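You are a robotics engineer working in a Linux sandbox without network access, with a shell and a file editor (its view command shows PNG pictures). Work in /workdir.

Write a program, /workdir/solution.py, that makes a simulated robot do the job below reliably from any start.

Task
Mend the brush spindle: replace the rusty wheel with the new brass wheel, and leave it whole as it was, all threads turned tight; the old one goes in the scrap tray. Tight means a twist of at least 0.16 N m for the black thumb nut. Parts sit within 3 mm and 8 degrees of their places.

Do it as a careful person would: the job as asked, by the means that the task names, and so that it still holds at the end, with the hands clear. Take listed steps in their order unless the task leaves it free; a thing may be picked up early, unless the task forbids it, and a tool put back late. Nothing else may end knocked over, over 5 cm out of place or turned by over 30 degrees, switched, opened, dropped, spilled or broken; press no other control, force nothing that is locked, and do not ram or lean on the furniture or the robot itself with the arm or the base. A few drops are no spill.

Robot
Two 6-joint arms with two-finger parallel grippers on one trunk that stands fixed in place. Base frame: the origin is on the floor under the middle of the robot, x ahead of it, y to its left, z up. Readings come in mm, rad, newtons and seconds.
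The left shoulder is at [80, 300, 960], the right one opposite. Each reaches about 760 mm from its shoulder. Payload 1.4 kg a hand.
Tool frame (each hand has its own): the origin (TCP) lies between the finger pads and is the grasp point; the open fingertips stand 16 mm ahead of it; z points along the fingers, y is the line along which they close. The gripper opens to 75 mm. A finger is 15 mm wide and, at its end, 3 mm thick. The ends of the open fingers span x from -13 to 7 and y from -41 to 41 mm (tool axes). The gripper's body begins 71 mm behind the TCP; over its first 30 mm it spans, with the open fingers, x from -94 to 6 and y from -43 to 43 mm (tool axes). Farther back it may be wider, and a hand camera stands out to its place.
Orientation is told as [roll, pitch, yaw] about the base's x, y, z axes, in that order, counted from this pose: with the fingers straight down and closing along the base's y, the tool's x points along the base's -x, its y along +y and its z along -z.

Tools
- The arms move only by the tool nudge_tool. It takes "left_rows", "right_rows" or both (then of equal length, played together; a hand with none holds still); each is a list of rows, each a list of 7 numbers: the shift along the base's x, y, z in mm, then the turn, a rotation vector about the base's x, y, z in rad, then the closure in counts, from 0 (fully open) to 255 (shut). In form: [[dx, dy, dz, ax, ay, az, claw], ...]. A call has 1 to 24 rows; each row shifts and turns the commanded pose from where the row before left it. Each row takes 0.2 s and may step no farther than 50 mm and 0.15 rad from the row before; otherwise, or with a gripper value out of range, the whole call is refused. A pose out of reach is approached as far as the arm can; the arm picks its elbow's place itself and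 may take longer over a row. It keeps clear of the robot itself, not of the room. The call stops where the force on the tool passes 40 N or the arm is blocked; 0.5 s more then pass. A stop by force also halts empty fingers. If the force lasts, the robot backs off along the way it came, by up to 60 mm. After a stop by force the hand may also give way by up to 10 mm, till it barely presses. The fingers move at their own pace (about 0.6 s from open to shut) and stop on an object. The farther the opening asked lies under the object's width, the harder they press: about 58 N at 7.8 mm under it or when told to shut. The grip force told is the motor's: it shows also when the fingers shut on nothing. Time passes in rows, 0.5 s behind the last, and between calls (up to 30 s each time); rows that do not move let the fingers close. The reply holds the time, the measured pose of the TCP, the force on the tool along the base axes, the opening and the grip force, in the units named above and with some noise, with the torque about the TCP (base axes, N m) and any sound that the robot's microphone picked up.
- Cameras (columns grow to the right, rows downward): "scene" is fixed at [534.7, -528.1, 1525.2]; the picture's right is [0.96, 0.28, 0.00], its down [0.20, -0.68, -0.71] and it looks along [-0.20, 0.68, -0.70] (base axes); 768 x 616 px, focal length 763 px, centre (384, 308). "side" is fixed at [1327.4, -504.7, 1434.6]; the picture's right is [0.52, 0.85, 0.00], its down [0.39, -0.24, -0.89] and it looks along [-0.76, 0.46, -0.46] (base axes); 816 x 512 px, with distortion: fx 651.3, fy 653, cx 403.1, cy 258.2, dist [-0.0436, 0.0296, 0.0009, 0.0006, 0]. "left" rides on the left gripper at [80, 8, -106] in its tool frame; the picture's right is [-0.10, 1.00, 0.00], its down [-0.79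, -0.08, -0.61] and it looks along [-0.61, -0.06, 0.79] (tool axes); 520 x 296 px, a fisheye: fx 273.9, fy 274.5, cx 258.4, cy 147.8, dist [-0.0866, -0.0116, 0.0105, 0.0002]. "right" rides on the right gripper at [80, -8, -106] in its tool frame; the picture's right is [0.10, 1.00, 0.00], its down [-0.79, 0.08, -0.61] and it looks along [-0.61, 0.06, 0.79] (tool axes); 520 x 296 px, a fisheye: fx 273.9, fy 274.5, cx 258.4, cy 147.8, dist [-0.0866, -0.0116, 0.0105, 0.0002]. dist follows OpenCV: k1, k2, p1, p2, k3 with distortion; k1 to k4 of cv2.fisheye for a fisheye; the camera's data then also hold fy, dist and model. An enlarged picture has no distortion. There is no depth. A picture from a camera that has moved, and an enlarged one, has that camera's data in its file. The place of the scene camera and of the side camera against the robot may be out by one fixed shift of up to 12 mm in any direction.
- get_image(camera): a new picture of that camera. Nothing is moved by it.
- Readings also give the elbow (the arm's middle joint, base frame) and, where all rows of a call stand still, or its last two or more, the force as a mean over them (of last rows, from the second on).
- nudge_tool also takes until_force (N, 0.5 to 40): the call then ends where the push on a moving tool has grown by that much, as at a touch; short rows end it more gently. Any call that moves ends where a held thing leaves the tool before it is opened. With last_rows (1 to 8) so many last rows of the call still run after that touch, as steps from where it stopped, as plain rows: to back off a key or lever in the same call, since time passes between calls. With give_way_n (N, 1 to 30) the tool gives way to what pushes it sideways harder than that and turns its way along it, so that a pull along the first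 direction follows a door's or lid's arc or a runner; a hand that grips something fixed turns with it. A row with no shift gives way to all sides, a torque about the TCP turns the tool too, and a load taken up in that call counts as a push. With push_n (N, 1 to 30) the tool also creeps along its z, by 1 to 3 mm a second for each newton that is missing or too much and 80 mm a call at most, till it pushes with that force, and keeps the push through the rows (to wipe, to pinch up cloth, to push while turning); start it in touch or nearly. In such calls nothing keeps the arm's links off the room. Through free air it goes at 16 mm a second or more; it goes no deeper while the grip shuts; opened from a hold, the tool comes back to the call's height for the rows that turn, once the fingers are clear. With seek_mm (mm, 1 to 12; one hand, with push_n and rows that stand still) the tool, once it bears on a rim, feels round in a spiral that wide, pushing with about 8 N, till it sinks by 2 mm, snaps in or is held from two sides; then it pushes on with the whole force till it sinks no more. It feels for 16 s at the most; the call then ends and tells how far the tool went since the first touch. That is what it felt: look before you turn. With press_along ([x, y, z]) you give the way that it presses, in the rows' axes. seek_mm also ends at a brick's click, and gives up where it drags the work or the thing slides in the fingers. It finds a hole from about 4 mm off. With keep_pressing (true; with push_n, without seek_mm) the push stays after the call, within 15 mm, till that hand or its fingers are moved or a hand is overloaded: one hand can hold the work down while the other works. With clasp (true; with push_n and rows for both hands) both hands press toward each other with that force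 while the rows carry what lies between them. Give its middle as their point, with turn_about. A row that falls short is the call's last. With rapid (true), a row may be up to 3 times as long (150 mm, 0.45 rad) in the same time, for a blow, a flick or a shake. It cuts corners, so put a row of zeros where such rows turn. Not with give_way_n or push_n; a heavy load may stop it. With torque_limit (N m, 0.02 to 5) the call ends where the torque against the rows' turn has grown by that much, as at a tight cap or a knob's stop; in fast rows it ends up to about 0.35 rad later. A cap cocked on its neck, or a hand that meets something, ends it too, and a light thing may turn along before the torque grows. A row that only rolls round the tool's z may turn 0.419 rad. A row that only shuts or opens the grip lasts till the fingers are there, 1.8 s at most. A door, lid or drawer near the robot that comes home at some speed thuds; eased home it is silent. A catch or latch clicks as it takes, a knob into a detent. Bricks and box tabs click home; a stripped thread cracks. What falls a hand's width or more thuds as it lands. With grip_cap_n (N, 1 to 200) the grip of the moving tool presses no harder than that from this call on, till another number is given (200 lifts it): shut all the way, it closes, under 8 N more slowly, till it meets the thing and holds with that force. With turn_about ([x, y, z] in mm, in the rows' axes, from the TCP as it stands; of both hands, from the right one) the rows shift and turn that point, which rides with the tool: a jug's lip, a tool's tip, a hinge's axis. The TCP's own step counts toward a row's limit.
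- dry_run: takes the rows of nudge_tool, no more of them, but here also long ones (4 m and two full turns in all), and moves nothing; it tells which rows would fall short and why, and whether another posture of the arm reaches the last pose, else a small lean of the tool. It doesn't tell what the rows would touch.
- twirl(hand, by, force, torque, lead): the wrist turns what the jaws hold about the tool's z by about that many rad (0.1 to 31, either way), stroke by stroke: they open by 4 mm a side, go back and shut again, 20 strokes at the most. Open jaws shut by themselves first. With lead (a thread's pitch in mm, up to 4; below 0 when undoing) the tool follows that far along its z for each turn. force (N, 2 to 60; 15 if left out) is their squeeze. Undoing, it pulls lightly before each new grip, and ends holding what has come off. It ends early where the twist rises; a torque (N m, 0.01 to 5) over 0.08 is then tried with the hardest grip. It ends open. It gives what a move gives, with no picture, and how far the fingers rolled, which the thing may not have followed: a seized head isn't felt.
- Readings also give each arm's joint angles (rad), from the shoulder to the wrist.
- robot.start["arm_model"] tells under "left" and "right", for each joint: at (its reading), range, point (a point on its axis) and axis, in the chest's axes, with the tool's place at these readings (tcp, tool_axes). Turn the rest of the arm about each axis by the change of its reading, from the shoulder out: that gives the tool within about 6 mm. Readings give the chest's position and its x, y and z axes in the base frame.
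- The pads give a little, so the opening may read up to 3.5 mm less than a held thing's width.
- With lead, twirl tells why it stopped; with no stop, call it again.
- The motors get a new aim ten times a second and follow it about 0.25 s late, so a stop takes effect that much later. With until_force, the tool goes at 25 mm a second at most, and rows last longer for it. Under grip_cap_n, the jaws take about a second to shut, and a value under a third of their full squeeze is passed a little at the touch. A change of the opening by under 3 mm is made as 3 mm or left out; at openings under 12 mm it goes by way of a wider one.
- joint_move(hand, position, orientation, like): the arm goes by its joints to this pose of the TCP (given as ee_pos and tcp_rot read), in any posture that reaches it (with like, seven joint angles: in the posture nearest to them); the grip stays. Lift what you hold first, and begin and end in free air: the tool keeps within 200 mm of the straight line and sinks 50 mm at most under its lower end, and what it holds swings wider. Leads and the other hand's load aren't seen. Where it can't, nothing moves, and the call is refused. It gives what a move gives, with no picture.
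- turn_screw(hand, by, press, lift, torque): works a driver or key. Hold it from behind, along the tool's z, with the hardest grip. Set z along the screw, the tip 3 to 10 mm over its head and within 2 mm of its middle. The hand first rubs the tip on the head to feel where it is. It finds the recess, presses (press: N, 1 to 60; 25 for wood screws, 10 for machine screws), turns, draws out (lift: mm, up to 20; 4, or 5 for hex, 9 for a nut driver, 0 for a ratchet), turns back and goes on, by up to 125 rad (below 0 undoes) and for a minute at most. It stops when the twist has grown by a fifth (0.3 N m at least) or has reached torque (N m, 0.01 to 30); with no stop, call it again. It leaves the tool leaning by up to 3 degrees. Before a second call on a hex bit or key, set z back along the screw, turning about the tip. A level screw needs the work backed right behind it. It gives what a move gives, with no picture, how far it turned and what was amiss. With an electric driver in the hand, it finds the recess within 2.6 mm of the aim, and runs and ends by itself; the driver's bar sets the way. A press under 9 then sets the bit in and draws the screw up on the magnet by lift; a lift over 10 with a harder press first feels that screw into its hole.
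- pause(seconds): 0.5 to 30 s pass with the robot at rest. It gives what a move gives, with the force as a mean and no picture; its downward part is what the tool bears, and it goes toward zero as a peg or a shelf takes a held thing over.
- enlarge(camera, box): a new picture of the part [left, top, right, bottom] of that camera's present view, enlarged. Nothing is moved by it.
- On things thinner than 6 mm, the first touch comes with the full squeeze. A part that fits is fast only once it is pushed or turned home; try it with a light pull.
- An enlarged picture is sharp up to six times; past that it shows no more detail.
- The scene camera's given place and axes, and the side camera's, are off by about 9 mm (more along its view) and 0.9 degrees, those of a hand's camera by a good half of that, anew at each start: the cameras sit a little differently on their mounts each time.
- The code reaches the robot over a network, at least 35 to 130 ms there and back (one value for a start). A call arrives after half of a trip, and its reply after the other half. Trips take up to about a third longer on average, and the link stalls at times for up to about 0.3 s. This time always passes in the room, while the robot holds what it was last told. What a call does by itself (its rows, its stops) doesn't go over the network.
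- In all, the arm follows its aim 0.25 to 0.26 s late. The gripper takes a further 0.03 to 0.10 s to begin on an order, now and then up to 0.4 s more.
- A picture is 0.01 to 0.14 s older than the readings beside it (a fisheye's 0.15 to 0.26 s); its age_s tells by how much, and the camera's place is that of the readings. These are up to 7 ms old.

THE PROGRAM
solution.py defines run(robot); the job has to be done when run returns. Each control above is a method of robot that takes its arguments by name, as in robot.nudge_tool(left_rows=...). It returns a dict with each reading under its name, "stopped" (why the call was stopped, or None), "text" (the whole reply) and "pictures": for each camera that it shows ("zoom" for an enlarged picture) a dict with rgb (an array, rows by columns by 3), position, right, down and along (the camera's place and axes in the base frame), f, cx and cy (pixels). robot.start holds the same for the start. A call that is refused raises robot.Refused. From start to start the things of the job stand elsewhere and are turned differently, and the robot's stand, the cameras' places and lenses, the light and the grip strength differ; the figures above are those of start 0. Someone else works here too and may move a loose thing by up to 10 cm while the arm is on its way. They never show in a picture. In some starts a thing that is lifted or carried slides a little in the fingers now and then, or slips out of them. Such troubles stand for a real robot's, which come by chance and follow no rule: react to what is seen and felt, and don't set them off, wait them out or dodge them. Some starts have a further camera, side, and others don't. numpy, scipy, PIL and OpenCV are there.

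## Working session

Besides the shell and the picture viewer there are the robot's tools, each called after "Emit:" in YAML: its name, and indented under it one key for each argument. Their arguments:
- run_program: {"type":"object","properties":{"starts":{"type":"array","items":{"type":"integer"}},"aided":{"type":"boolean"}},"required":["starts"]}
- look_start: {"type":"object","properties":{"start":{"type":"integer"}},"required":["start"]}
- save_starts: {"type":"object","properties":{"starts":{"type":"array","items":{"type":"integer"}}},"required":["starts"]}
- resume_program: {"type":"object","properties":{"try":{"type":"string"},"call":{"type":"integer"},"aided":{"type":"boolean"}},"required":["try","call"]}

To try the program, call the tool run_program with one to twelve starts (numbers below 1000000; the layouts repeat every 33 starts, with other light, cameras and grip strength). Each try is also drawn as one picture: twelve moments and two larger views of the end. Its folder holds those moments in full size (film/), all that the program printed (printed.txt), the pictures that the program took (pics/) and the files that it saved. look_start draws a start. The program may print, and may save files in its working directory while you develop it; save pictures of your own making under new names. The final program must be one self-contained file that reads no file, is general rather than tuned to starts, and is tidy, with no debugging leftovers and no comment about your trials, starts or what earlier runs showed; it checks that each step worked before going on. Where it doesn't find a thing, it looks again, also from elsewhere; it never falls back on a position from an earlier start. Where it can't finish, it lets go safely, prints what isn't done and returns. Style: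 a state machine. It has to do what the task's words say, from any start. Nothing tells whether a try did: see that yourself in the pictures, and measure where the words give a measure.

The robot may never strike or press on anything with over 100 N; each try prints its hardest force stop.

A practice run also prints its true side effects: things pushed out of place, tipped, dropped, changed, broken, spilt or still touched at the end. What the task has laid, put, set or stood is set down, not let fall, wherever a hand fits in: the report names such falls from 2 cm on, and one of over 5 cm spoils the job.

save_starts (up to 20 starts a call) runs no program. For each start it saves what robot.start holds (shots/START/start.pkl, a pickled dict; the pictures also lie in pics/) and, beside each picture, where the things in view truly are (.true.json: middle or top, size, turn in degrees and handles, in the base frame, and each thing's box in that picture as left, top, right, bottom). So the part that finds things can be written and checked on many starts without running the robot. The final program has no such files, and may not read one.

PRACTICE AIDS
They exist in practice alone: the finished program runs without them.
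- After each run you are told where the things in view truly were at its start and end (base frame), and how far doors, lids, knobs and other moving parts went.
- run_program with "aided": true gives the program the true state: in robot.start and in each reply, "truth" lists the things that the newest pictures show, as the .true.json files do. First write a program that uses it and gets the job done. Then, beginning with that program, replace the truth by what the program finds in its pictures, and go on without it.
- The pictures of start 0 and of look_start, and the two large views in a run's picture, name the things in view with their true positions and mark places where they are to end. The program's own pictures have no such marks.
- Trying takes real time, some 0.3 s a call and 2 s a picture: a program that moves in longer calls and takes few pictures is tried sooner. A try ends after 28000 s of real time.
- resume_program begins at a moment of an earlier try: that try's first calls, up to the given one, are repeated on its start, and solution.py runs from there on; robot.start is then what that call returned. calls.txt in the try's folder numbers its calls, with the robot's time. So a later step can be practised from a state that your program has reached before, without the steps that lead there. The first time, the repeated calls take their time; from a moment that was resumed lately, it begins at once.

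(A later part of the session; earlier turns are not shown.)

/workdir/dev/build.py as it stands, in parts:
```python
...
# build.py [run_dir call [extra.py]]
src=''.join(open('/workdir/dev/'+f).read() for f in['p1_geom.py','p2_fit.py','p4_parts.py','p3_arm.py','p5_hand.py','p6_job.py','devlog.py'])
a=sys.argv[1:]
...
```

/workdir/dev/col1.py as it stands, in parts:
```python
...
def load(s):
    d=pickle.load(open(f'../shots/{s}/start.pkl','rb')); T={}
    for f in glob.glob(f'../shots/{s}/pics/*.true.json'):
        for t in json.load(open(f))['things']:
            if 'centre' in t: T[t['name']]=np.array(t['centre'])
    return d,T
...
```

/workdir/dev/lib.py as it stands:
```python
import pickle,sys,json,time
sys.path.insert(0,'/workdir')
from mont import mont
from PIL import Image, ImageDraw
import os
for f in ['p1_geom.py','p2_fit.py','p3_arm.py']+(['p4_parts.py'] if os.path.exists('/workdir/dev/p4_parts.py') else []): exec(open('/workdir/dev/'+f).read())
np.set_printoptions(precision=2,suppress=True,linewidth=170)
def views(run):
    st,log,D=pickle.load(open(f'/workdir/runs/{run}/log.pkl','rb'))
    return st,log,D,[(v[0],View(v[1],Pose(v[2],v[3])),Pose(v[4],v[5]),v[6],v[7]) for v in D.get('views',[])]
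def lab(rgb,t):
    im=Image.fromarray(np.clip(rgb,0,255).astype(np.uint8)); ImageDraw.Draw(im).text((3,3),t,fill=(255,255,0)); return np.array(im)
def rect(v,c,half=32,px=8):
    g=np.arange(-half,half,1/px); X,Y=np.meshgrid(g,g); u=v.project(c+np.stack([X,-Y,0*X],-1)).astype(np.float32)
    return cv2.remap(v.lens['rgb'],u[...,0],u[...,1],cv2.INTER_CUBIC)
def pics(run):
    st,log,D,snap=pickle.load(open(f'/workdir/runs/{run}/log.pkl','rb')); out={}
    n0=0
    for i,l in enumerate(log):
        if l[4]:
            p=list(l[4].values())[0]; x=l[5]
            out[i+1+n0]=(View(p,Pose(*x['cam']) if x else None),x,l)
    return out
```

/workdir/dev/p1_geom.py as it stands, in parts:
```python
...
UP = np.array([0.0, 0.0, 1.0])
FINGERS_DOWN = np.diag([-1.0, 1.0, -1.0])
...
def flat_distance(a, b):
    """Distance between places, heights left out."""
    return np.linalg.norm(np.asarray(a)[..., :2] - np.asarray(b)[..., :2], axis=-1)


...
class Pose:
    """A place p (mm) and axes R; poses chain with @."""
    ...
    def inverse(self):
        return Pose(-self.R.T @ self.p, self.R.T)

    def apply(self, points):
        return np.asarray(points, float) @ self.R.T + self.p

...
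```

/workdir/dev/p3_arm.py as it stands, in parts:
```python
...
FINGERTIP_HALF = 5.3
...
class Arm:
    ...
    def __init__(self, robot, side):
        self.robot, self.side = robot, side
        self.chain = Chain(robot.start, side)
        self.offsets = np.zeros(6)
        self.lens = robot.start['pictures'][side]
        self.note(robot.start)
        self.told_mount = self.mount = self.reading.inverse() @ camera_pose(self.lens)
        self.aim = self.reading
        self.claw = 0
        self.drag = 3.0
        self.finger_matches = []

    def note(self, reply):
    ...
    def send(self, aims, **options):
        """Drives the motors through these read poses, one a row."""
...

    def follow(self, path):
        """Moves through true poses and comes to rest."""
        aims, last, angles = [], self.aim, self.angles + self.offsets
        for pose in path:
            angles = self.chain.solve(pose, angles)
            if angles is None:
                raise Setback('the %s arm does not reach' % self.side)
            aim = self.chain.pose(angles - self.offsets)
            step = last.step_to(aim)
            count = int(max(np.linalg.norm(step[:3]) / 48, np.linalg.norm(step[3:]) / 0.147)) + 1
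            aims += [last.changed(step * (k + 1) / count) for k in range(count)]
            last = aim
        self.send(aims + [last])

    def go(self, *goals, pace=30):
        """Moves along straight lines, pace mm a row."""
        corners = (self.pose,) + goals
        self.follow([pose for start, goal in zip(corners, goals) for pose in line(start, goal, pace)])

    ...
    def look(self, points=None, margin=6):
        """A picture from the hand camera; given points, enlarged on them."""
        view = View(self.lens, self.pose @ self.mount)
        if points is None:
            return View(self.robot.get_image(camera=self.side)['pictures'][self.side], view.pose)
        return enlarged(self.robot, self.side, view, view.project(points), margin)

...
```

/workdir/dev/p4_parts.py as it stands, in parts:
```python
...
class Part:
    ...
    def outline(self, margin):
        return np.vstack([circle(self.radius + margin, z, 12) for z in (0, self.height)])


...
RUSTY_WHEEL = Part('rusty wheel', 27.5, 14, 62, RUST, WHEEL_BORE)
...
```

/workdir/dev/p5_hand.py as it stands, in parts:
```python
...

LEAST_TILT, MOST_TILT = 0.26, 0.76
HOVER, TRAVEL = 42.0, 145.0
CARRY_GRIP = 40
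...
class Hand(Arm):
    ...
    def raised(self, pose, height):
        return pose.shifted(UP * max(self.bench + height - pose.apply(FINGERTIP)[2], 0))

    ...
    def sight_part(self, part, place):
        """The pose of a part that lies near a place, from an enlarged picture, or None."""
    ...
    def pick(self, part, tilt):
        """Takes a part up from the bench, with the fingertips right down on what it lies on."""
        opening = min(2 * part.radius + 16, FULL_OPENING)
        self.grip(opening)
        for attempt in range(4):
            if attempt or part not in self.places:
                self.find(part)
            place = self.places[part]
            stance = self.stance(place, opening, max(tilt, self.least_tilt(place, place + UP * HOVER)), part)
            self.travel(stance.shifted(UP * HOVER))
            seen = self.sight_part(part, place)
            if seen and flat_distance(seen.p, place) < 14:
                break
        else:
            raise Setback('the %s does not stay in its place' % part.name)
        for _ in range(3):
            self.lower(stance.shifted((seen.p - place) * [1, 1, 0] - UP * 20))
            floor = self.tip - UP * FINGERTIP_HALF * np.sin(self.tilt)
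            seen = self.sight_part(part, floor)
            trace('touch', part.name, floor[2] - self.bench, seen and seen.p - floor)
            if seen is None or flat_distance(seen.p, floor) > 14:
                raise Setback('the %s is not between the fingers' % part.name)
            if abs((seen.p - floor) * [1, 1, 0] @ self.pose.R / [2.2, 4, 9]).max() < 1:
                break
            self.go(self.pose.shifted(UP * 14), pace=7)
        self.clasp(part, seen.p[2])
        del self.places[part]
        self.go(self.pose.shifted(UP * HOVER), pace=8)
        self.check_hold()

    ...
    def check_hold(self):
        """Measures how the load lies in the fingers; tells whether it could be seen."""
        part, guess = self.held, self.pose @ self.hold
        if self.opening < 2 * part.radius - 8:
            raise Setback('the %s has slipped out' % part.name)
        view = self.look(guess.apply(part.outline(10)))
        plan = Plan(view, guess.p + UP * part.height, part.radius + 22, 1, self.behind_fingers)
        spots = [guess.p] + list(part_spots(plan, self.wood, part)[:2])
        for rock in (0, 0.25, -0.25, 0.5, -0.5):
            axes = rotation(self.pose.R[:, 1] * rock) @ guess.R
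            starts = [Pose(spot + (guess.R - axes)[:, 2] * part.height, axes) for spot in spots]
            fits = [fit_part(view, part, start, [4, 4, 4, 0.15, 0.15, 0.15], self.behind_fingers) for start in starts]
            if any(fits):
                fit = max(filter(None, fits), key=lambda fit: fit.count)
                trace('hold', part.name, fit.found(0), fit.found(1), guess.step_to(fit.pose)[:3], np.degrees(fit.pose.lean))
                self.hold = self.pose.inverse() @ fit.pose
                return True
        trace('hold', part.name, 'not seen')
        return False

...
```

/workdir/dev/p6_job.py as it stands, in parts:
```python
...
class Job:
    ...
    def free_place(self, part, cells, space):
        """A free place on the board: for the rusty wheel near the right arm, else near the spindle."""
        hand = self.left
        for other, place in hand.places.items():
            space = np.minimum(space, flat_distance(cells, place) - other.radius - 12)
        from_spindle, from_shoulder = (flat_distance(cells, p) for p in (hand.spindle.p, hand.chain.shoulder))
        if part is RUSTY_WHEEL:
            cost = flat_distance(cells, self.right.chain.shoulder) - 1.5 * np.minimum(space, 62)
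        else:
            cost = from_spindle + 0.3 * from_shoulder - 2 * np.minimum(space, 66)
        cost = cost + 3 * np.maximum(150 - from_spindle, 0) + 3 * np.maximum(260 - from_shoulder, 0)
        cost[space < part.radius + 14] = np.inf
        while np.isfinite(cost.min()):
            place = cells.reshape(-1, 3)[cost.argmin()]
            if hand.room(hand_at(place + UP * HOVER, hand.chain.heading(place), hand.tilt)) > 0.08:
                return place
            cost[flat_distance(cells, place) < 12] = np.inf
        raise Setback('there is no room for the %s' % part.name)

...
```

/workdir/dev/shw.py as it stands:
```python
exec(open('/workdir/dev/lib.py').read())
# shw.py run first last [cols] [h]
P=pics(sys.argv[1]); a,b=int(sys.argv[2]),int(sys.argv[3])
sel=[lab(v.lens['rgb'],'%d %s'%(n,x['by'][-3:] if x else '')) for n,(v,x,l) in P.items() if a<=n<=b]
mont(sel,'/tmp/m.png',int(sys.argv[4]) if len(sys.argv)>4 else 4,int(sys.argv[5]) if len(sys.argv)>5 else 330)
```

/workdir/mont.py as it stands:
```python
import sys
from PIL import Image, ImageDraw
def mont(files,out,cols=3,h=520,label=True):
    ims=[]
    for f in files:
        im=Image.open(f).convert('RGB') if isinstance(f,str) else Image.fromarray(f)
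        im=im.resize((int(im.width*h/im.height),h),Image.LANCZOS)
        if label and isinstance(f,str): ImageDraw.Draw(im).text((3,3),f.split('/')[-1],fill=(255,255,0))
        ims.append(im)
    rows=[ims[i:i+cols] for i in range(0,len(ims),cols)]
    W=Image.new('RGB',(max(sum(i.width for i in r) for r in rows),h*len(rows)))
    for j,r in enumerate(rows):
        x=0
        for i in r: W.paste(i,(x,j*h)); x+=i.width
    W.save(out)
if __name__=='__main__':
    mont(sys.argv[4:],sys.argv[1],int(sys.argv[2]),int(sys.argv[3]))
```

```bash
cd /workdir/dev && cat > /tmp/a.py <<'E'
exec(open('/workdir/dev/lib.py').read())
P=pics('010_start0')
for n,(v,x,l) in P.items():
    if x and n>=300: 
        print(n,l[2].get('camera'),x['by'][-3:],x['tool'][0],'tilt',np.degrees(np.arccos(-x['tool'][1][2,2])).round(1),'sp',x['spindle'][0],np.degrees(Pose(*x['spindle']).yaw).round(1))
print(P[342][1]['truth'])
E
python3 /tmp/a.py; python3 shw.py 010_start0 340 371 4 260
```

```text
321 right ['sight_spindle', 'look', 'enlarged'] [375.1 106.8 953.9] tilt 21.0 sp [452.68 213.8  748.08] 134.5
322 right ['measure_fingers', 'look', 'enlarged'] [375.1 106.8 953.9] tilt 21.0 sp [448.58 240.11 763.3 ] 134.2
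325 right ['sight_spindle', 'look', 'enlarged'] [452.72  56.74 925.32] tilt 30.6 sp [439.97 230.38 741.91] 134.1
326 right ['measure_fingers', 'look', 'enlarged'] [452.72  56.74 925.32] tilt 30.6 sp [442.26 228.96 739.07] 134.1
329 right ['sight_spindle', 'look', 'enlarged'] [266.88 181.68 935.63] tilt 31.2 sp [433.52 225.52 749.69] 135.2
332 right ['sight_spindle', 'look', 'enlarged'] [353.22 113.25 921.56] tilt 27.3 sp [433.65 227.52 748.22] 135.5
335 right ['find_tray', 'lookouts', 'look'] [ 217.67  -77.47 1002.45] tilt 7.0 sp [433.44 226.85 751.83] 135.5
338 right ['take_scrap', 'find_tray', 'look'] [ 458.09 -111.6   895.29] tilt 20.7 sp [433.44 226.85 751.83] 135.5
342 right ['sight_part', 'look', 'enlarged'] [485.19  88.15 806.56] tilt 23.1 sp [433.44 226.85 751.83] 135.5
345 right ['<genexpr>', 'lookouts', 'look'] [419.44  28.88 934.25] tilt 16.7 sp [433.44 226.85 751.83] 135.5
346 right ['sight_part', 'look', 'enlarged'] [419.44  28.88 934.25] tilt 16.7 sp [433.44 226.85 751.83] 135.5
349 right ['sight_part', 'look', 'enlarged'] [510.5  132.68 813.87] tilt 41.1 sp [433.44 226.85 751.83] 135.5
370 right ['sight_part', 'look', 'enlarged'] [515.79 133.88 768.69] tilt 41.7 sp [433.44 226.85 751.83] 135.5
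{'brass wheel': {'name': 'brass wheel', 'centre': [326.0, 192.0, 756.0], 'size': [56.0, 56.0, 14.0], 'yaw': -11.0, 'tilt': 0, 'foot_top_z': [749.0, 763.0]}, 'red scouring wheel': {'name': 'red scouring wheel', 'centre': [422.0, 78.0, 756.0], 'size': [56.0, 56.0, 14.0], 'yaw': -66.0, 'tilt': 0, 'foot_top_z': [749.0, 763.0]}, 'silver clamp flange': {'name': 'silver clamp flange', 'centre': [393.0, 364.0, 755.0], 'size': [36.0, 36.0, 12.0], 'yaw': -29.0, 'tilt': 0, 'foot_top_z': [749.0, 761.0]}, 'black thumb nut': {'name': 'black thumb nut', 'centre': [319.0, 304.0, 758.0], 'size': [34.0, 34.0, 18.0], 'yaw': 20.0, 'tilt': 0, 'foot_top_z': [749.0, 767.0]}, 'rusty wheel': {'name': 'rusty wheel', 'centre': [529.0, 141.0, 756.0], 'size': [56.0, 56.0, 14.0], 'yaw': -58.0, 'tilt': 0, 'foot_top_z': [749.0, 763.0]}, 'dark hardboard': {'name': 'dark hardboard', 'centre': [364.0, 272.0, 744.0], 'size': [530.0, 330.0, 9.0], 'yaw': -45.0, 'tilt': 0, 'foot_top_z': [740.0, 749.0]}, 'funnel': {'name': 'funnel', 'centre': [438.0, -509.0, 872.0], 'size': [135.0, 115.0, 125.0], 'yaw': -5.0, 'tilt': 0, 'foot_top_z': [810.0, 935.0]}, 'green brush spindle': {'name': 'green brush spindle', 'centre': [446.0, 226.0, 804.0], 'size': [136.0, 100.0, 110.0], 'yaw': -45.0, 'tilt': 0, 'foot_top_z': [749.0, 859.0]}, 'brush spindle leaflet': {'name': 'brush spindle leaflet', 'centre': [518.0, 545.0, 873.0], 'size': [420.0, 193.0, 265.0], 'yaw': -47.0, 'tilt': 0, 'foot_top_z': [740.0, 1005.0]}, 'scrap tray': {'name': 'scrap tray', 'centre': [547.0, -78.0, 751.0], 'size': [130.0, 96.0, 22.0], 'yaw': -44.0, 'tilt': 0, 'foot_top_z': [740.0, 762.0]}, 'lid': {'name': 'lid', 'centre': [615.0, -573.0, 954.0], 'size': [82.0, 81.0, 15.0], 'yaw': -55.0, 'tilt': 0, 'foot_top_z': [946.0, 961.0]}, 'folded grey t-shirt':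 {'name': 'folded grey t-shirt', 'centre': [725.0, 58.0, 750.0], 'size': [215.0, 244.0, 21.0], 'yaw': -46.0, 'tilt': 0, 'foot_top_z': [738.0, 762.0]}, 'teal t-shirt': {'name': 'teal t-shirt', 'centre': [163.0, 676.0, 779.0], 'corners': [[228.0, 746.0, 790.0], [95.0, 772.0, 748.0], [64.0, 621.0, 746.0], [245.0, 630.0, 789.0]], 'top_z': 841.0, 'own_corners': [[211.0, 665.0, 745.0], [157.0, 667.0, 745.0], [101.0, 777.0, 745.0], [167.0, 723.0, 745.0]], 'lies_open': 0.16, 'neck': [155.0, 713.0, 802.0]}, 'white wash basket': {'name': 'white wash basket', 'centre': [148.0, 679.0, 777.0], 'size': [246.0, 216.0, 74.0], 'yaw': -45.0, 'tilt': 0, 'foot_top_z': [740.0, 814.0]}}
```

```bash
cd /workdir/dev && cat > /tmp/a.py <<'E'
exec(open('/workdir/dev/lib.py').read())
st,log,D,snap=pickle.load(open('/workdir/runs/010_start0/log.pkl','rb'))
for n in (315,370):
  j=snap[n][1][2]
  for s in('left','right'):
    h=j[s][2]; print(n,s,h['places'],h['spindle'])
for i in range(338,350):
    l=log[i]; print(i+1,l[0],{k:(np.array(v).sum(0) if 'rows' in k else v) for k,v in l[2].items()}, l[3].get('right_ee_pos'), l[3].get('text','')[:100] if l[0]=='dry_run' else '')
E
python3 /tmp/a.py
```

```text
315 left ('Dict', [(('Part', 'brass wheel'), ('Val', array([331.58, 181.5 , 747.64]))), (('Part', 'nut'), ('Val', array([323.61, 293.94, 747.64]))), (('Part', 'flange'), ('Val', array([399.3 , 353.9 , 747.64]))), (('Part', 'red wheel'), ('Val', array([424.23,  63.86, 747.64]))), (('Part', 'rusty wheel'), ('Val', array([507.11,  81.64, 747.64])))]) ('Obj', 'Pose', {'p': ('Val', array([452.68, 213.8 , 748.08])), 'R': ('Val', array([[-0.7 , -0.71,  0.  ],
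       [ 0.71, -0.7 ,  0.  ],
       [ 0.  ,  0.  ,  1.  ]]))})
315 right ('Dict', []) ('Val', None)
370 left ('Dict', [(('Part', 'brass wheel'), ('Val', array([331.58, 181.5 , 747.64]))), (('Part', 'nut'), ('Val', array([323.61, 293.94, 747.64]))), (('Part', 'flange'), ('Val', array([399.3 , 353.9 , 747.64]))), (('Part', 'red wheel'), ('Val', array([424.23,  63.86, 747.64])))]) ('Obj', 'Pose', {'p': ('Val', array([452.68, 213.8 , 748.08])), 'R': ('Val', array([[-0.7 , -0.71,  0.  ],
       [ 0.71, -0.7 ,  0.  ],
       [ 0.  ,  0.  ,  1.  ]]))})
370 right ('Dict', [(('Part', 'brass wheel'), ('Val', array([312.94, 192.38, 751.39]))), (('Part', 'nut'), ('Val', array([302.95, 304.65, 751.39]))), (('Part', 'flange'), ('Val', array([377.55, 365.97, 751.39]))), (('Part', 'red wheel'), ('Val', array([407.69,  76.42, 751.39]))), (('Part', 'rusty wheel'), ('Val', array([514.31, 140.39, 751.83])))]) ('Obj', 'Pose', {'p': ('Val', array([433.44, 226.85, 751.83])), 'R': ('Val', array([[-0.71, -0.7 ,  0.  ],
       [ 0.7 , -0.71,  0.  ],
       [ 0.  ,  0.  ,  1.  ]]))})
339 nudge_tool {'right_rows': array([ 0.,  0.,  0.,  0.,  0.,  0., 14.])} [470.6, -104.3, 899.6] 
340 dry_run {'right_rows': array([  23.25,  207.35, -122.99,    0.03,   -0.04,    0.3 ,   28.  ])} None every row is in reach
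341 nudge_tool {'right_rows': array([ 23.08, 207.19, -80.98,   0.03,  -0.04,   0.3 , 140.  ])} [494.3, 98.7, 811.7] 
342 enlarge {'camera': 'right', 'box': [180, 15, 330, 132]} None 
343 dry_run {'right_rows': array([-67.17, -61.81, 125.01,  -0.07,   0.08,   0.  ,  14.  ])} None every row is in reach
344 nudge_tool {'right_rows': array([-67.17, -61.81, 125.01,  -0.07,   0.08,   0.  , 112.  ])} [428.6, 39.5, 937.8] 
345 get_image {'camera': 'right'} None 
346 enlarge {'camera': 'right', 'box': [222, 65, 297, 129]} None 
347 dry_run {'right_rows': array([  90.88,   99.78, -165.74,    0.32,   -0.26,    0.42,   28.  ])} None every row is in reach
348 nudge_tool {'right_rows': array([  90.77,   99.68, -123.71,    0.31,   -0.25,    0.43,  126.  ])} [518.5, 141.6, 822.5] 
349 enlarge {'camera': 'right', 'box': [175, 0, 331, 95]} None 
350 nudge_tool {'right_rows': array([ 2.18, -1.06, -3.  , -0.  ,  0.  ,  0.  , 14.  ])} [519.9, 140.3, 819.2] 
```

View /tmp/m.png

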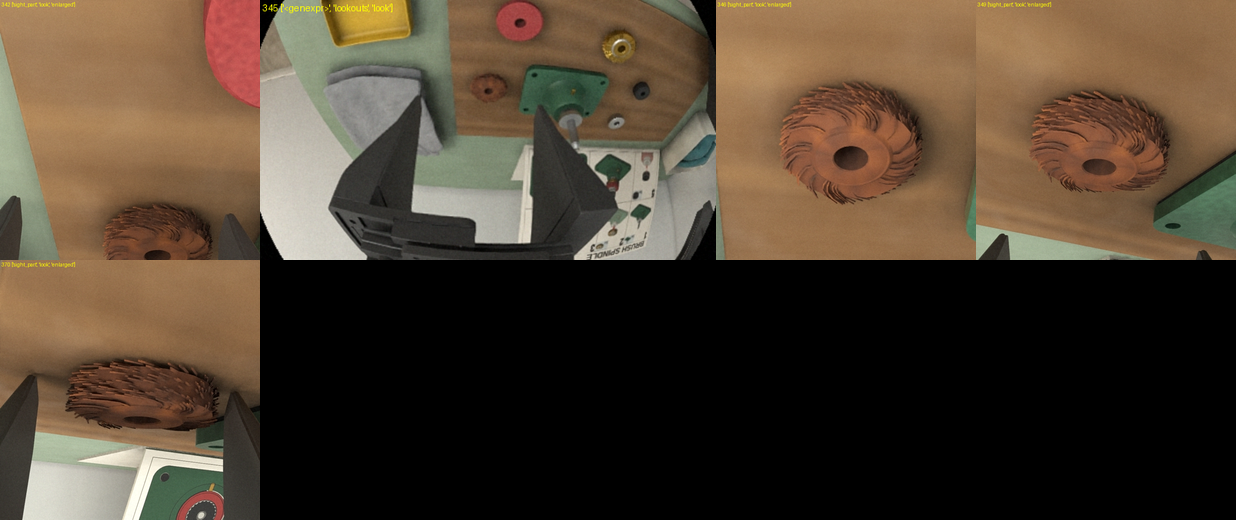

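```bash
cd /workdir/dev && cat > /tmp/a.py <<'E'
exec(open('/workdir/dev/lib.py').read())
st,log,D,snap=pickle.load(open('/workdir/runs/010_start0/log.pkl','rb'))
last={}
for i,l in enumerate(log):
    for t in l[3].get('truth',[]):
        if 'centre' in t and last.get(t['name'])!=t['centre'] and i>280:
            print(i+1,l[0],l[3].get('t'),t['name'],t['centre'],t['yaw'])
        if 'centre' in t: last[t['name']]=t['centre']
E
python3 /tmp/a.py; cat /workdir/runs/010_start0/calls.txt | sed -n 312,345p | cut -c1-200
```

```text
282 nudge_tool 353.5 folded grey t-shirt [721.0, 66.0, 771.0] -44.0
282 nudge_tool 353.5 folded grey t-shirt [725.0, 58.0, 750.0] -46.0
283 nudge_tool 354.3 folded grey t-shirt [721.0, 66.0, 771.0] -44.0
283 nudge_tool 354.3 folded grey t-shirt [725.0, 58.0, 750.0] -46.0
284 nudge_tool 355.1 folded grey t-shirt [721.0, 66.0, 771.0] -44.0
284 nudge_tool 355.1 folded grey t-shirt [725.0, 58.0, 750.0] -46.0
285 nudge_tool 357.0 folded grey t-shirt [721.0, 66.0, 771.0] -44.0
285 nudge_tool 357.0 folded grey t-shirt [725.0, 58.0, 750.0] -46.0
286 nudge_tool 358.1 folded grey t-shirt [721.0, 66.0, 771.0] -44.0
286 nudge_tool 358.1 folded grey t-shirt [725.0, 58.0, 750.0] -46.0
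287 nudge_tool 361.7 rusty wheel [448.0, 226.0, 897.0] -47.0
287 nudge_tool 361.7 folded grey t-shirt [721.0, 66.0, 771.0] -44.0
287 nudge_tool 361.7 folded grey t-shirt [725.0, 58.0, 750.0] -46.0
288 enlarge None folded grey t-shirt [721.0, 66.0, 771.0] -44.0
288 enlarge None folded grey t-shirt [725.0, 58.0, 750.0] -46.0
289 enlarge None folded grey t-shirt [721.0, 66.0, 771.0] -44.0
289 enlarge None folded grey t-shirt [725.0, 58.0, 750.0] -46.0
290 get_image None folded grey t-shirt [721.0, 66.0, 771.0] -44.0
290 get_image None folded grey t-shirt [725.0, 58.0, 750.0] -46.0
291 dry_run None folded grey t-shirt [721.0, 66.0, 771.0] -44.0
291 dry_run None folded grey t-shirt [725.0, 58.0, 750.0] -46.0
292 nudge_tool 364.7 rusty wheel [505.0, 96.0, 858.0] -60.0
292 nudge_tool 364.7 folded grey t-shirt [721.0, 66.0, 771.0] -44.0
292 nudge_tool 364.7 folded grey t-shirt [725.0, 58.0, 750.0] -46.0
293 get_image None folded grey t-shirt [721.0, 66.0, 771.0] -44.0
293 get_image None folded grey t-shirt [725.0, 58.0, 750.0] -46.0
294 nudge_tool 366.5 rusty wheel [506.0, 96.0, 800.0] -60.0
294 nudge_tool 366.5 folded grey t-shirt [721.0, 66.0, 771.0] -44.0
294 nudge_tool 366.5 folded grey t-shirt [725.0, 58.0, 750.0] -46.0
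295 enlarge None folded grey t-shirt [721.0, 66.0, 771.0] -44.0
295 enlarge None folded grey t-shirt [725.0, 58.0, 750.0] -46.0
296 nudge_tool 367.5 rusty wheel [505.0, 96.0, 797.0] -60.0
296 nudge_tool 367.5 folded grey t-shirt [721.0, 66.0, 771.0] -44.0
296 nudge_tool 367.5 folded grey t-shirt [725.0, 58.0, 750.0] -46.0
297 nudge_tool 368.3 rusty wheel [505.0, 96.0, 794.0] -60.0
297 nudge_tool 368.3 folded grey t-shirt [721.0, 66.0, 771.0] -44.0
297 nudge_tool 368.3 folded grey t-shirt [725.0, 58.0, 750.0] -46.0
298 nudge_tool 369.1 rusty wheel [504.0, 97.0, 791.0] -60.0
298 nudge_tool 369.1 folded grey t-shirt [721.0, 66.0, 771.0] -44.0
298 nudge_tool 369.1 folded grey t-shirt [725.0, 58.0, 750.0] -46.0
299 nudge_tool 369.9 rusty wheel [504.0, 96.0, 788.0] -60.0
299 nudge_tool 369.9 folded grey t-shirt [721.0, 66.0, 771.0] -44.0
299 nudge_tool 369.9 folded grey t-shirt [725.0, 58.0, 750.0] -46.0
300 nudge_tool 370.8 rusty wheel [503.0, 97.0, 784.0] -61.0
300 nudge_tool 370.8 folded grey t-shirt [721.0, 66.0, 771.0] -44.0
300 nudge_tool 370.8 folded grey t-shirt [725.0, 58.0, 750.0] -46.0
301 nudge_tool 371.6 rusty wheel [503.0, 97.0, 781.0] -61.0
301 nudge_tool 371.6 folded grey t-shirt [721.0, 66.0, 771.0] -44.0
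301 nudge_tool 371.6 folded grey t-shirt [725.0, 58.0, 750.0] -46.0
302 nudge_tool 372.4 rusty wheel [504.0, 97.0, 777.0] -61.0
302 nudge_tool 372.4 folded grey t-shirt [721.0, 66.0, 771.0] -44.0
302 nudge_tool 372.4 folded grey t-shirt [725.0, 58.0, 750.0] -46.0
303 nudge_tool 373.3 rusty wheel [505.0, 96.0, 776.0] -61.0
303 nudge_tool 373.3 folded grey t-shirt [721.0, 66.0, 771.0] -44.0
303 nudge_tool 373.3 folded grey t-shirt [725.0, 58.0, 750.0] -46.0
304 nudge_tool 374.1 rusty wheel [506.0, 96.0, 773.0] -61.0
304 nudge_tool 374.1 folded grey t-shirt [721.0, 66.0, 771.0] -44.0
304 nudge_tool 374.1 folded grey t-shirt [725.0, 58.0, 750.0] -46.0
305 nudge_tool 374.9 rusty wheel [505.0, 96.0, 771.0] -61.0
305 nudge_tool 374.9 folded grey t-shirt [721.0, 66.0, 771.0] -44.0
305 nudge_tool 374.9 folded grey t-shirt [725.0, 58.0, 750.0] -46.0
306 nudge_tool 375.8 rusty wheel [504.0, 97.0, 767.0] -61.0
306 nudge_tool 375.8 folded grey t-shirt [721.0, 66.0, 771.0] -44.0
306 nudge_tool 375.8 folded grey t-shirt [725.0, 58.0, 750.0] -46.0
307 nudge_tool 376.6 rusty wheel [505.0, 96.0, 765.0] -61.0
307 nudge_tool 376.6 folded grey t-shirt [721.0, 66.0, 771.0] -44.0
307 nudge_tool 376.6 folded grey t-shirt [725.0, 58.0, 750.0] -46.0
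308 nudge_tool 377.4 rusty wheel [505.0, 96.0, 762.0] -61.0
308 nudge_tool 377.4 folded grey t-shirt [721.0, 66.0, 771.0] -44.0
308 nudge_tool 377.4 folded grey t-shirt [725.0, 58.0, 750.0] -46.0
309 nudge_tool 378.2 rusty wheel [504.0, 97.0, 758.0] -61.0
309 nudge_tool 378.2 folded grey t-shirt [721.0, 66.0, 771.0] -44.0
309 nudge_tool 378.2 folded grey t-shirt [725.0, 58.0, 750.0] -46.0
310 nudge_tool 379.0 rusty wheel [504.0, 97.0, 757.0] -61.0
310 nudge_tool 379.0 folded grey t-shirt [721.0, 66.0, 771.0] -44.0
310 nudge_tool 379.0 folded grey t-shirt [725.0, 58.0, 750.0] -46.0
311 nudge_tool 379.8 folded grey t-shirt [721.0, 66.0, 771.0] -44.0
311 nudge_tool 379.8 folded grey t-shirt [725.0, 58.0, 750.0] -46.0
312 nudge_tool 380.6 folded grey t-shirt [721.0, 66.0, 771.0] -44.0
312 nudge_tool 380.6 folded grey t-shirt [725.0, 58.0, 750.0] -46.0
313 nudge_tool 381.4 folded grey t-shirt [721.0, 66.0, 771.0] -44.0
313 nudge_tool 381.4 folded grey t-shirt [725.0, 58.0, 750.0] -46.0
314 nudge_tool 382.5 rusty wheel [504.0, 97.0, 756.0] -61.0
314 nudge_tool 382.5 folded grey t-shirt [721.0, 66.0, 771.0] -44.0
314 nudge_tool 382.5 folded grey t-shirt [725.0, 58.0, 750.0] -46.0
315 nudge_tool 384.3 folded grey t-shirt [721.0, 66.0, 771.0] -44.0
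315 nudge_tool 384.3 folded grey t-shirt [725.0, 58.0, 750.0] -46.0
316 nudge_tool 386.5 folded grey t-shirt [721.0, 66.0, 771.0] -44.0
316 nudge_tool 386.5 folded grey t-shirt [725.0, 58.0, 750.0] -46.0
320 nudge_tool 394.7 folded grey t-shirt [721.0, 66.0, 771.0] -44.0
320 nudge_tool 394.7 folded grey t-shirt [725.0, 58.0, 750.0] -46.0
321 enlarge None folded grey t-shirt [721.0, 66.0, 771.0] -44.0
321 enlarge None folded grey t-shirt [725.0, 58.0, 750.0] -46.0
322 enlarge None folded grey t-shirt [721.0, 66.0, 771.0] -44.0
322 enlarge None folded grey t-shirt [725.0, 58.0, 750.0] -46.0
323 dry_run None folded grey t-shirt [721.0, 66.0, 771.0] -44.0
323 dry_run None folded grey t-shirt [725.0, 58.0, 750.0] -46.0
324 nudge_tool 397.4 folded grey t-shirt [721.0, 66.0, 771.0] -44.0
324 nudge_tool 397.4 folded grey t-shirt [725.0, 58.0, 750.0] -46.0
325 enlarge None folded grey t-shirt [721.0, 66.0, 771.0] -44.0
325 enlarge None folded grey t-shirt [725.0, 58.0, 750.0] -46.0
326 enlarge None folded grey t-shirt [721.0, 66.0, 771.0] -44.0
326 enlarge None folded grey t-shirt [725.0, 58.0, 750.0] -46.0
327 dry_run None folded grey t-shirt [721.0, 66.0, 771.0] -44.0
327 dry_run None folded grey t-shirt [725.0, 58.0, 750.0] -46.0
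331 nudge_tool 403.1 folded grey t-shirt [721.0, 66.0, 771.0] -44.0
331 nudge_tool 403.1 folded grey t-shirt [725.0, 58.0, 750.0] -46.0
332 enlarge None folded grey t-shirt [721.0, 66.0, 771.0] -44.0
332 enlarge None folded grey t-shirt [725.0, 58.0, 750.0] -46.0
333 dry_run None folded grey t-shirt [721.0, 66.0, 771.0] -44.0
333 dry_run None folded grey t-shirt [725.0, 58.0, 750.0] -46.0
337 nudge_tool 409.7 folded grey t-shirt [721.0, 66.0, 771.0] -44.0
337 nudge_tool 409.7 folded grey t-shirt [725.0, 58.0, 750.0] -46.0
338 get_image None folded grey t-shirt [721.0, 66.0, 771.0] -44.0
338 get_image None folded grey t-shirt [725.0, 58.0, 750.0] -46.0
339 nudge_tool 410.9 folded grey t-shirt [721.0, 66.0, 771.0] -44.0
339 nudge_tool 410.9 folded grey t-shirt [725.0, 58.0, 750.0] -46.0
340 dry_run None folded grey t-shirt [721.0, 66.0, 771.0] -44.0
340 dry_run None folded grey t-shirt [725.0, 58.0, 750.0] -46.0
341 nudge_tool 413.7 rusty wheel [529.0, 141.0, 756.0] -58.0
341 nudge_tool 413.7 folded grey t-shirt [721.0, 66.0, 771.0] -44.0
341 nudge_tool 413.7 folded grey t-shirt [725.0, 58.0, 750.0] -46.0
342 enlarge None folded grey t-shirt [721.0, 66.0, 771.0] -44.0
342 enlarge None folded grey t-shirt [725.0, 58.0, 750.0] -46.0
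343 dry_run None folded grey t-shirt [721.0, 66.0, 771.0] -44.0
343 dry_run None folded grey t-shirt [725.0, 58.0, 750.0] -46.0
344 nudge_tool 416.3 folded grey t-shirt [721.0, 66.0, 771.0] -44.0
344 nudge_tool 416.3 folded grey t-shirt [725.0, 58.0, 750.0] -46.0
345 get_image None folded grey t-shirt [721.0, 66.0, 771.0] -44.0
345 get_image None folded grey t-shirt [725.0, 58.0, 750.0] -46.0
346 enlarge None folded grey t-shirt [721.0, 66.0, 771.0] -44.0
346 enlarge None folded grey t-shirt [725.0, 58.0, 750.0] -46.0
347 dry_run None folded grey t-shirt [721.0, 66.0, 771.0] -44.0
347 dry_run None folded grey t-shirt [725.0, 58.0, 750.0] -46.0
348 nudge_tool 419.5 folded grey t-shirt [721.0, 66.0, 771.0] -44.0
348 nudge_tool 419.5 folded grey t-shirt [725.0, 58.0, 750.0] -46.0
349 enlarge None folded grey t-shirt [721.0, 66.0, 771.0] -44.0
349 enlarge None folded grey t-shirt [725.0, 58.0, 750.0] -46.0
350 nudge_tool 420.4 folded grey t-shirt [721.0, 66.0, 771.0] -44.0
350 nudge_tool 420.4 folded grey t-shirt [725.0, 58.0, 750.0] -46.0
351 nudge_tool 421.3 folded grey t-shirt [721.0, 66.0, 771.0] -44.0
351 nudge_tool 421.3 folded grey t-shirt [725.0, 58.0, 750.0] -46.0
352 nudge_tool 422.1 folded grey t-shirt [721.0, 66.0, 771.0] -44.0
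352 nudge_tool 422.1 folded grey t-shirt [725.0, 58.0, 750.0] -46.0
353 nudge_tool 423.0 folded grey t-shirt [721.0, 66.0, 771.0] -44.0
353 nudge_tool 423.0 folded grey t-shirt [725.0, 58.0, 750.0] -46.0
354 nudge_tool 423.8 folded grey t-shirt [721.0, 66.0, 771.0] -44.0
354 nudge_tool 423.8 folded grey t-shirt [725.0, 58.0, 750.0] -46.0
355 nudge_tool 424.6 folded grey t-shirt [721.0, 66.0, 771.0] -44.0
355 nudge_tool 424.6 folded grey t-shirt [725.0, 58.0, 750.0] -46.0
356 nudge_tool 425.4 folded grey t-shirt [721.0, 66.0, 771.0] -44.0
356 nudge_tool 425.4 folded grey t-shirt [725.0, 58.0, 750.0] -46.0
357 nudge_tool 426.2 folded grey t-shirt [721.0, 66.0, 771.0] -44.0
357 nudge_tool 426.2 folded grey t-shirt [725.0, 58.0, 750.0] -46.0
358 nudge_tool 427.1 folded grey t-shirt [721.0, 66.0, 771.0] -44.0
358 nudge_tool 427.1 folded grey t-shirt [725.0, 58.0, 750.0] -46.0
359 nudge_tool 428.0 folded grey t-shirt [721.0, 66.0, 771.0] -44.0
359 nudge_tool 428.0 folded grey t-shirt [725.0, 58.0, 750.0] -46.0
360 nudge_tool 428.9 folded grey t-shirt [721.0, 66.0, 771.0] -44.0
360 nudge_tool 428.9 folded grey t-shirt [725.0, 58.0, 750.0] -46.0
361 nudge_tool 429.7 folded grey t-shirt [721.0, 66.0, 771.0] -44.0
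361 nudge_tool 429.7 folded grey t-shirt [725.0, 58.0, 750.0] -46.0
362 nudge_tool 430.5 folded grey t-shirt [721.0, 66.0, 771.0] -44.0
362 nudge_tool 430.5 folded grey t-shirt [725.0, 58.0, 750.0] -46.0
363 nudge_tool 431.3 folded grey t-shirt [721.0, 66.0, 771.0] -44.0
363 nudge_tool 431.3 folded grey t-shirt [725.0, 58.0, 750.0] -46.0
364 nudge_tool 432.1 folded grey t-shirt [721.0, 66.0, 771.0] -44.0
364 nudge_tool 432.1 folded grey t-shirt [725.0, 58.0, 750.0] -46.0
365 nudge_tool 432.9 folded grey t-shirt [721.0, 66.0, 771.0] -44.0
365 nudge_tool 432.9 folded grey t-shirt [725.0, 58.0, 750.0] -46.0
366 nudge_tool 433.8 folded grey t-shirt [721.0, 66.0, 771.0] -44.0
366 nudge_tool 433.8 folded grey t-shirt [725.0, 58.0, 750.0] -46.0
367 nudge_tool 434.6 folded grey t-shirt [721.0, 66.0, 771.0] -44.0
367 nudge_tool 434.6 folded grey t-shirt [725.0, 58.0, 750.0] -46.0
368 nudge_tool 435.4 folded grey t-shirt [721.0, 66.0, 771.0] -44.0
368 nudge_tool 435.4 folded grey t-shirt [725.0, 58.0, 750.0] -46.0
369 nudge_tool 436.2 folded grey t-shirt [721.0, 66.0, 771.0] -44.0
369 nudge_tool 436.2 folded grey t-shirt [725.0, 58.0, 750.0] -46.0
370 enlarge None folded grey t-shirt [721.0, 66.0, 771.0] -44.0
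370 enlarge None folded grey t-shirt [725.0, 58.0, 750.0] -46.0
312 380.6 s nudge_tool
313 381.4 s nudge_tool
314 382.5 s nudge_tool
315 384.3 s nudge_tool
316 386.5 s nudge_tool
317 389.9 s nudge_tool
318 390.8 s nudge_tool
319 390.9 s dry_run
320 394.7 s nudge_tool
321 394.8 s enlarge
322 395.0 s enlarge
323 395.4 s dry_run
324 397.4 s nudge_tool
325 397.5 s enlarge
326 397.6 s enlarge
327 397.9 s dry_run
328 401.0 s nudge_tool
329 401.1 s enlarge
330 401.3 s dry_run
331 403.1 s nudge_tool
332 403.2 s enlarge
333 403.4 s dry_run
334 406.2 s nudge_tool
335 406.3 s get_image
336 406.9 s dry_run
337 409.7 s nudge_tool
338 409.8 s get_image
339 410.9 s nudge_tool
340 411.1 s dry_run
341 413.7 s nudge_tool
342 413.8 s enlarge
343 414.0 s dry_run
344 416.3 s nudge_tool
345 416.4 s get_image
```

```bash
cd /workdir/dev && python3 - <<'E'
import re
def sub(f,a,b):
    s=open(f).read(); assert s.count(a)==1,(f,a,s.count(a)); open(f,'w').write(s.replace(a,b))
sub('p5_hand.py','LEAST_TILT, MOST_TILT = 0.26, 0.76\n','# Past SEEING_TILT the hand camera sees what lies between the fingers nearly edge-on.\nLEAST_TILT, SEEING_TILT, MOST_TILT = 0.26, 0.55, 0.76\n')
sub('p5_hand.py','''            floor = self.tip - UP * FINGERTIP_HALF * np.sin(self.tilt)
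            seen = self.sight_part(part, floor)
''','''            floor = self.tip - UP * FINGERTIP_HALF * np.sin(self.tilt)
            seen = self.sight_part(part, floor) if self.tilt < SEEING_TILT else Pose(floor)
''')
sub('p5_hand.py','''        view = self.look(guess.apply(part.outline(10)))
''','''        if (self.pose @ self.mount).inverse().apply(guess.p) @ (self.pose @ self.mount).R.T @ guess.R[:, 2] > -45:
            return False
        view = self.look(guess.apply(part.outline(10)))
''')
s=open('p5_hand.py').read()
s=s.replace('''        if (self.pose @ self.mount).inverse().apply(guess.p) @ (self.pose @ self.mount).R.T @ guess.R[:, 2] > -45:
            return False
''','''        if self.hold.lean < np.pi - SEEING_TILT:
            return False
''')
s+='''
    def come_free(self):
        """After a setback: notes a lost load and rises clear."""
        self.send([self.aim] * 2)
        if self.held and self.opening < 2 * self.held.radius - 8:
            self.places[self.held] = self.tip * [1, 1, 0] + UP * self.bench
            self.held = None
        if self.bench is not None:
            near = flat_distance(self.tip, self.spindle.p) < 60
            self.go(self.raised(self.pose, TRAVEL if near else HOVER), pace=7)
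        self.take_aim()

    def take_places(self, other):
        """Takes over where the other hand has seen the loose parts."""
        frames = self.spindle @ other.spindle.inverse()
        self.places = {part: frames.apply(place) for part, place in other.places.items()}
'''
open('p5_hand.py','w').write(s)
sub('p3_arm.py','''        self.drag = 3.0
''','''        self.aim_known = True
        self.drag = 3.0
''')
sub('p3_arm.py','''                self.aim = self.reading
                raise''','''                self.aim, self.aim_known = self.reading, False
                raise''')
sub('p3_arm.py','''    def follow(self, path):''','''    def take_aim(self):
        """A stop leaves the commanded pose uncertain; a move by the joints sets it anew."""
        if not self.aim_known:
            angles = Rotation.from_matrix(self.aim.R @ FINGERS_DOWN).as_euler('xyz')
            self.note(self.robot.joint_move(hand=self.side, position=self.aim.p.tolist(), orientation=angles.tolist(),
                                            like=np.insert(self.angles, 2, 0).tolist()))
            self.aim_known = True

    def follow(self, path):''')
sub('p6_job.py','''        if part is RUSTY_WHEEL:
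            cost = flat_distance(cells, self.right.chain.shoulder) - 1.5 * np.minimum(space, 62)
        else:
            cost = from_spindle + 0.3 * from_shoulder - 2 * np.minimum(space, 66)
''','''        from_right = flat_distance(cells, self.right.chain.shoulder)
        if part is RUSTY_WHEEL:
            cost = from_right - 1.5 * np.minimum(space, 62)
        else:
            kept_free = 0 if self.scrapped else from_right[space > 45].min(initial=700) + 110
            cost = (from_spindle + 0.3 * from_shoulder - 2 * np.minimum(space, 66)
                    + 2 * np.maximum(kept_free - from_right, 0))
''')
E
grep -n "range" /workdir/start0/*.json | head -2; python3 - <<'E'
import pickle
st=pickle.load(open('/workdir/shots/0/start.pkl','rb')); print(st['arm_model']['left']['range'])
E
```

```text
[[-2.58309, 3.01942], [-1.53589, 2.05949], [0.0, 0.0], [0.03491, 3.05433], [-1.53589, 1.53589], [0.03491, 3.10669], [-2.05949, 2.05949]]grep: /workdir/start0/*.json: No such file or directory
```

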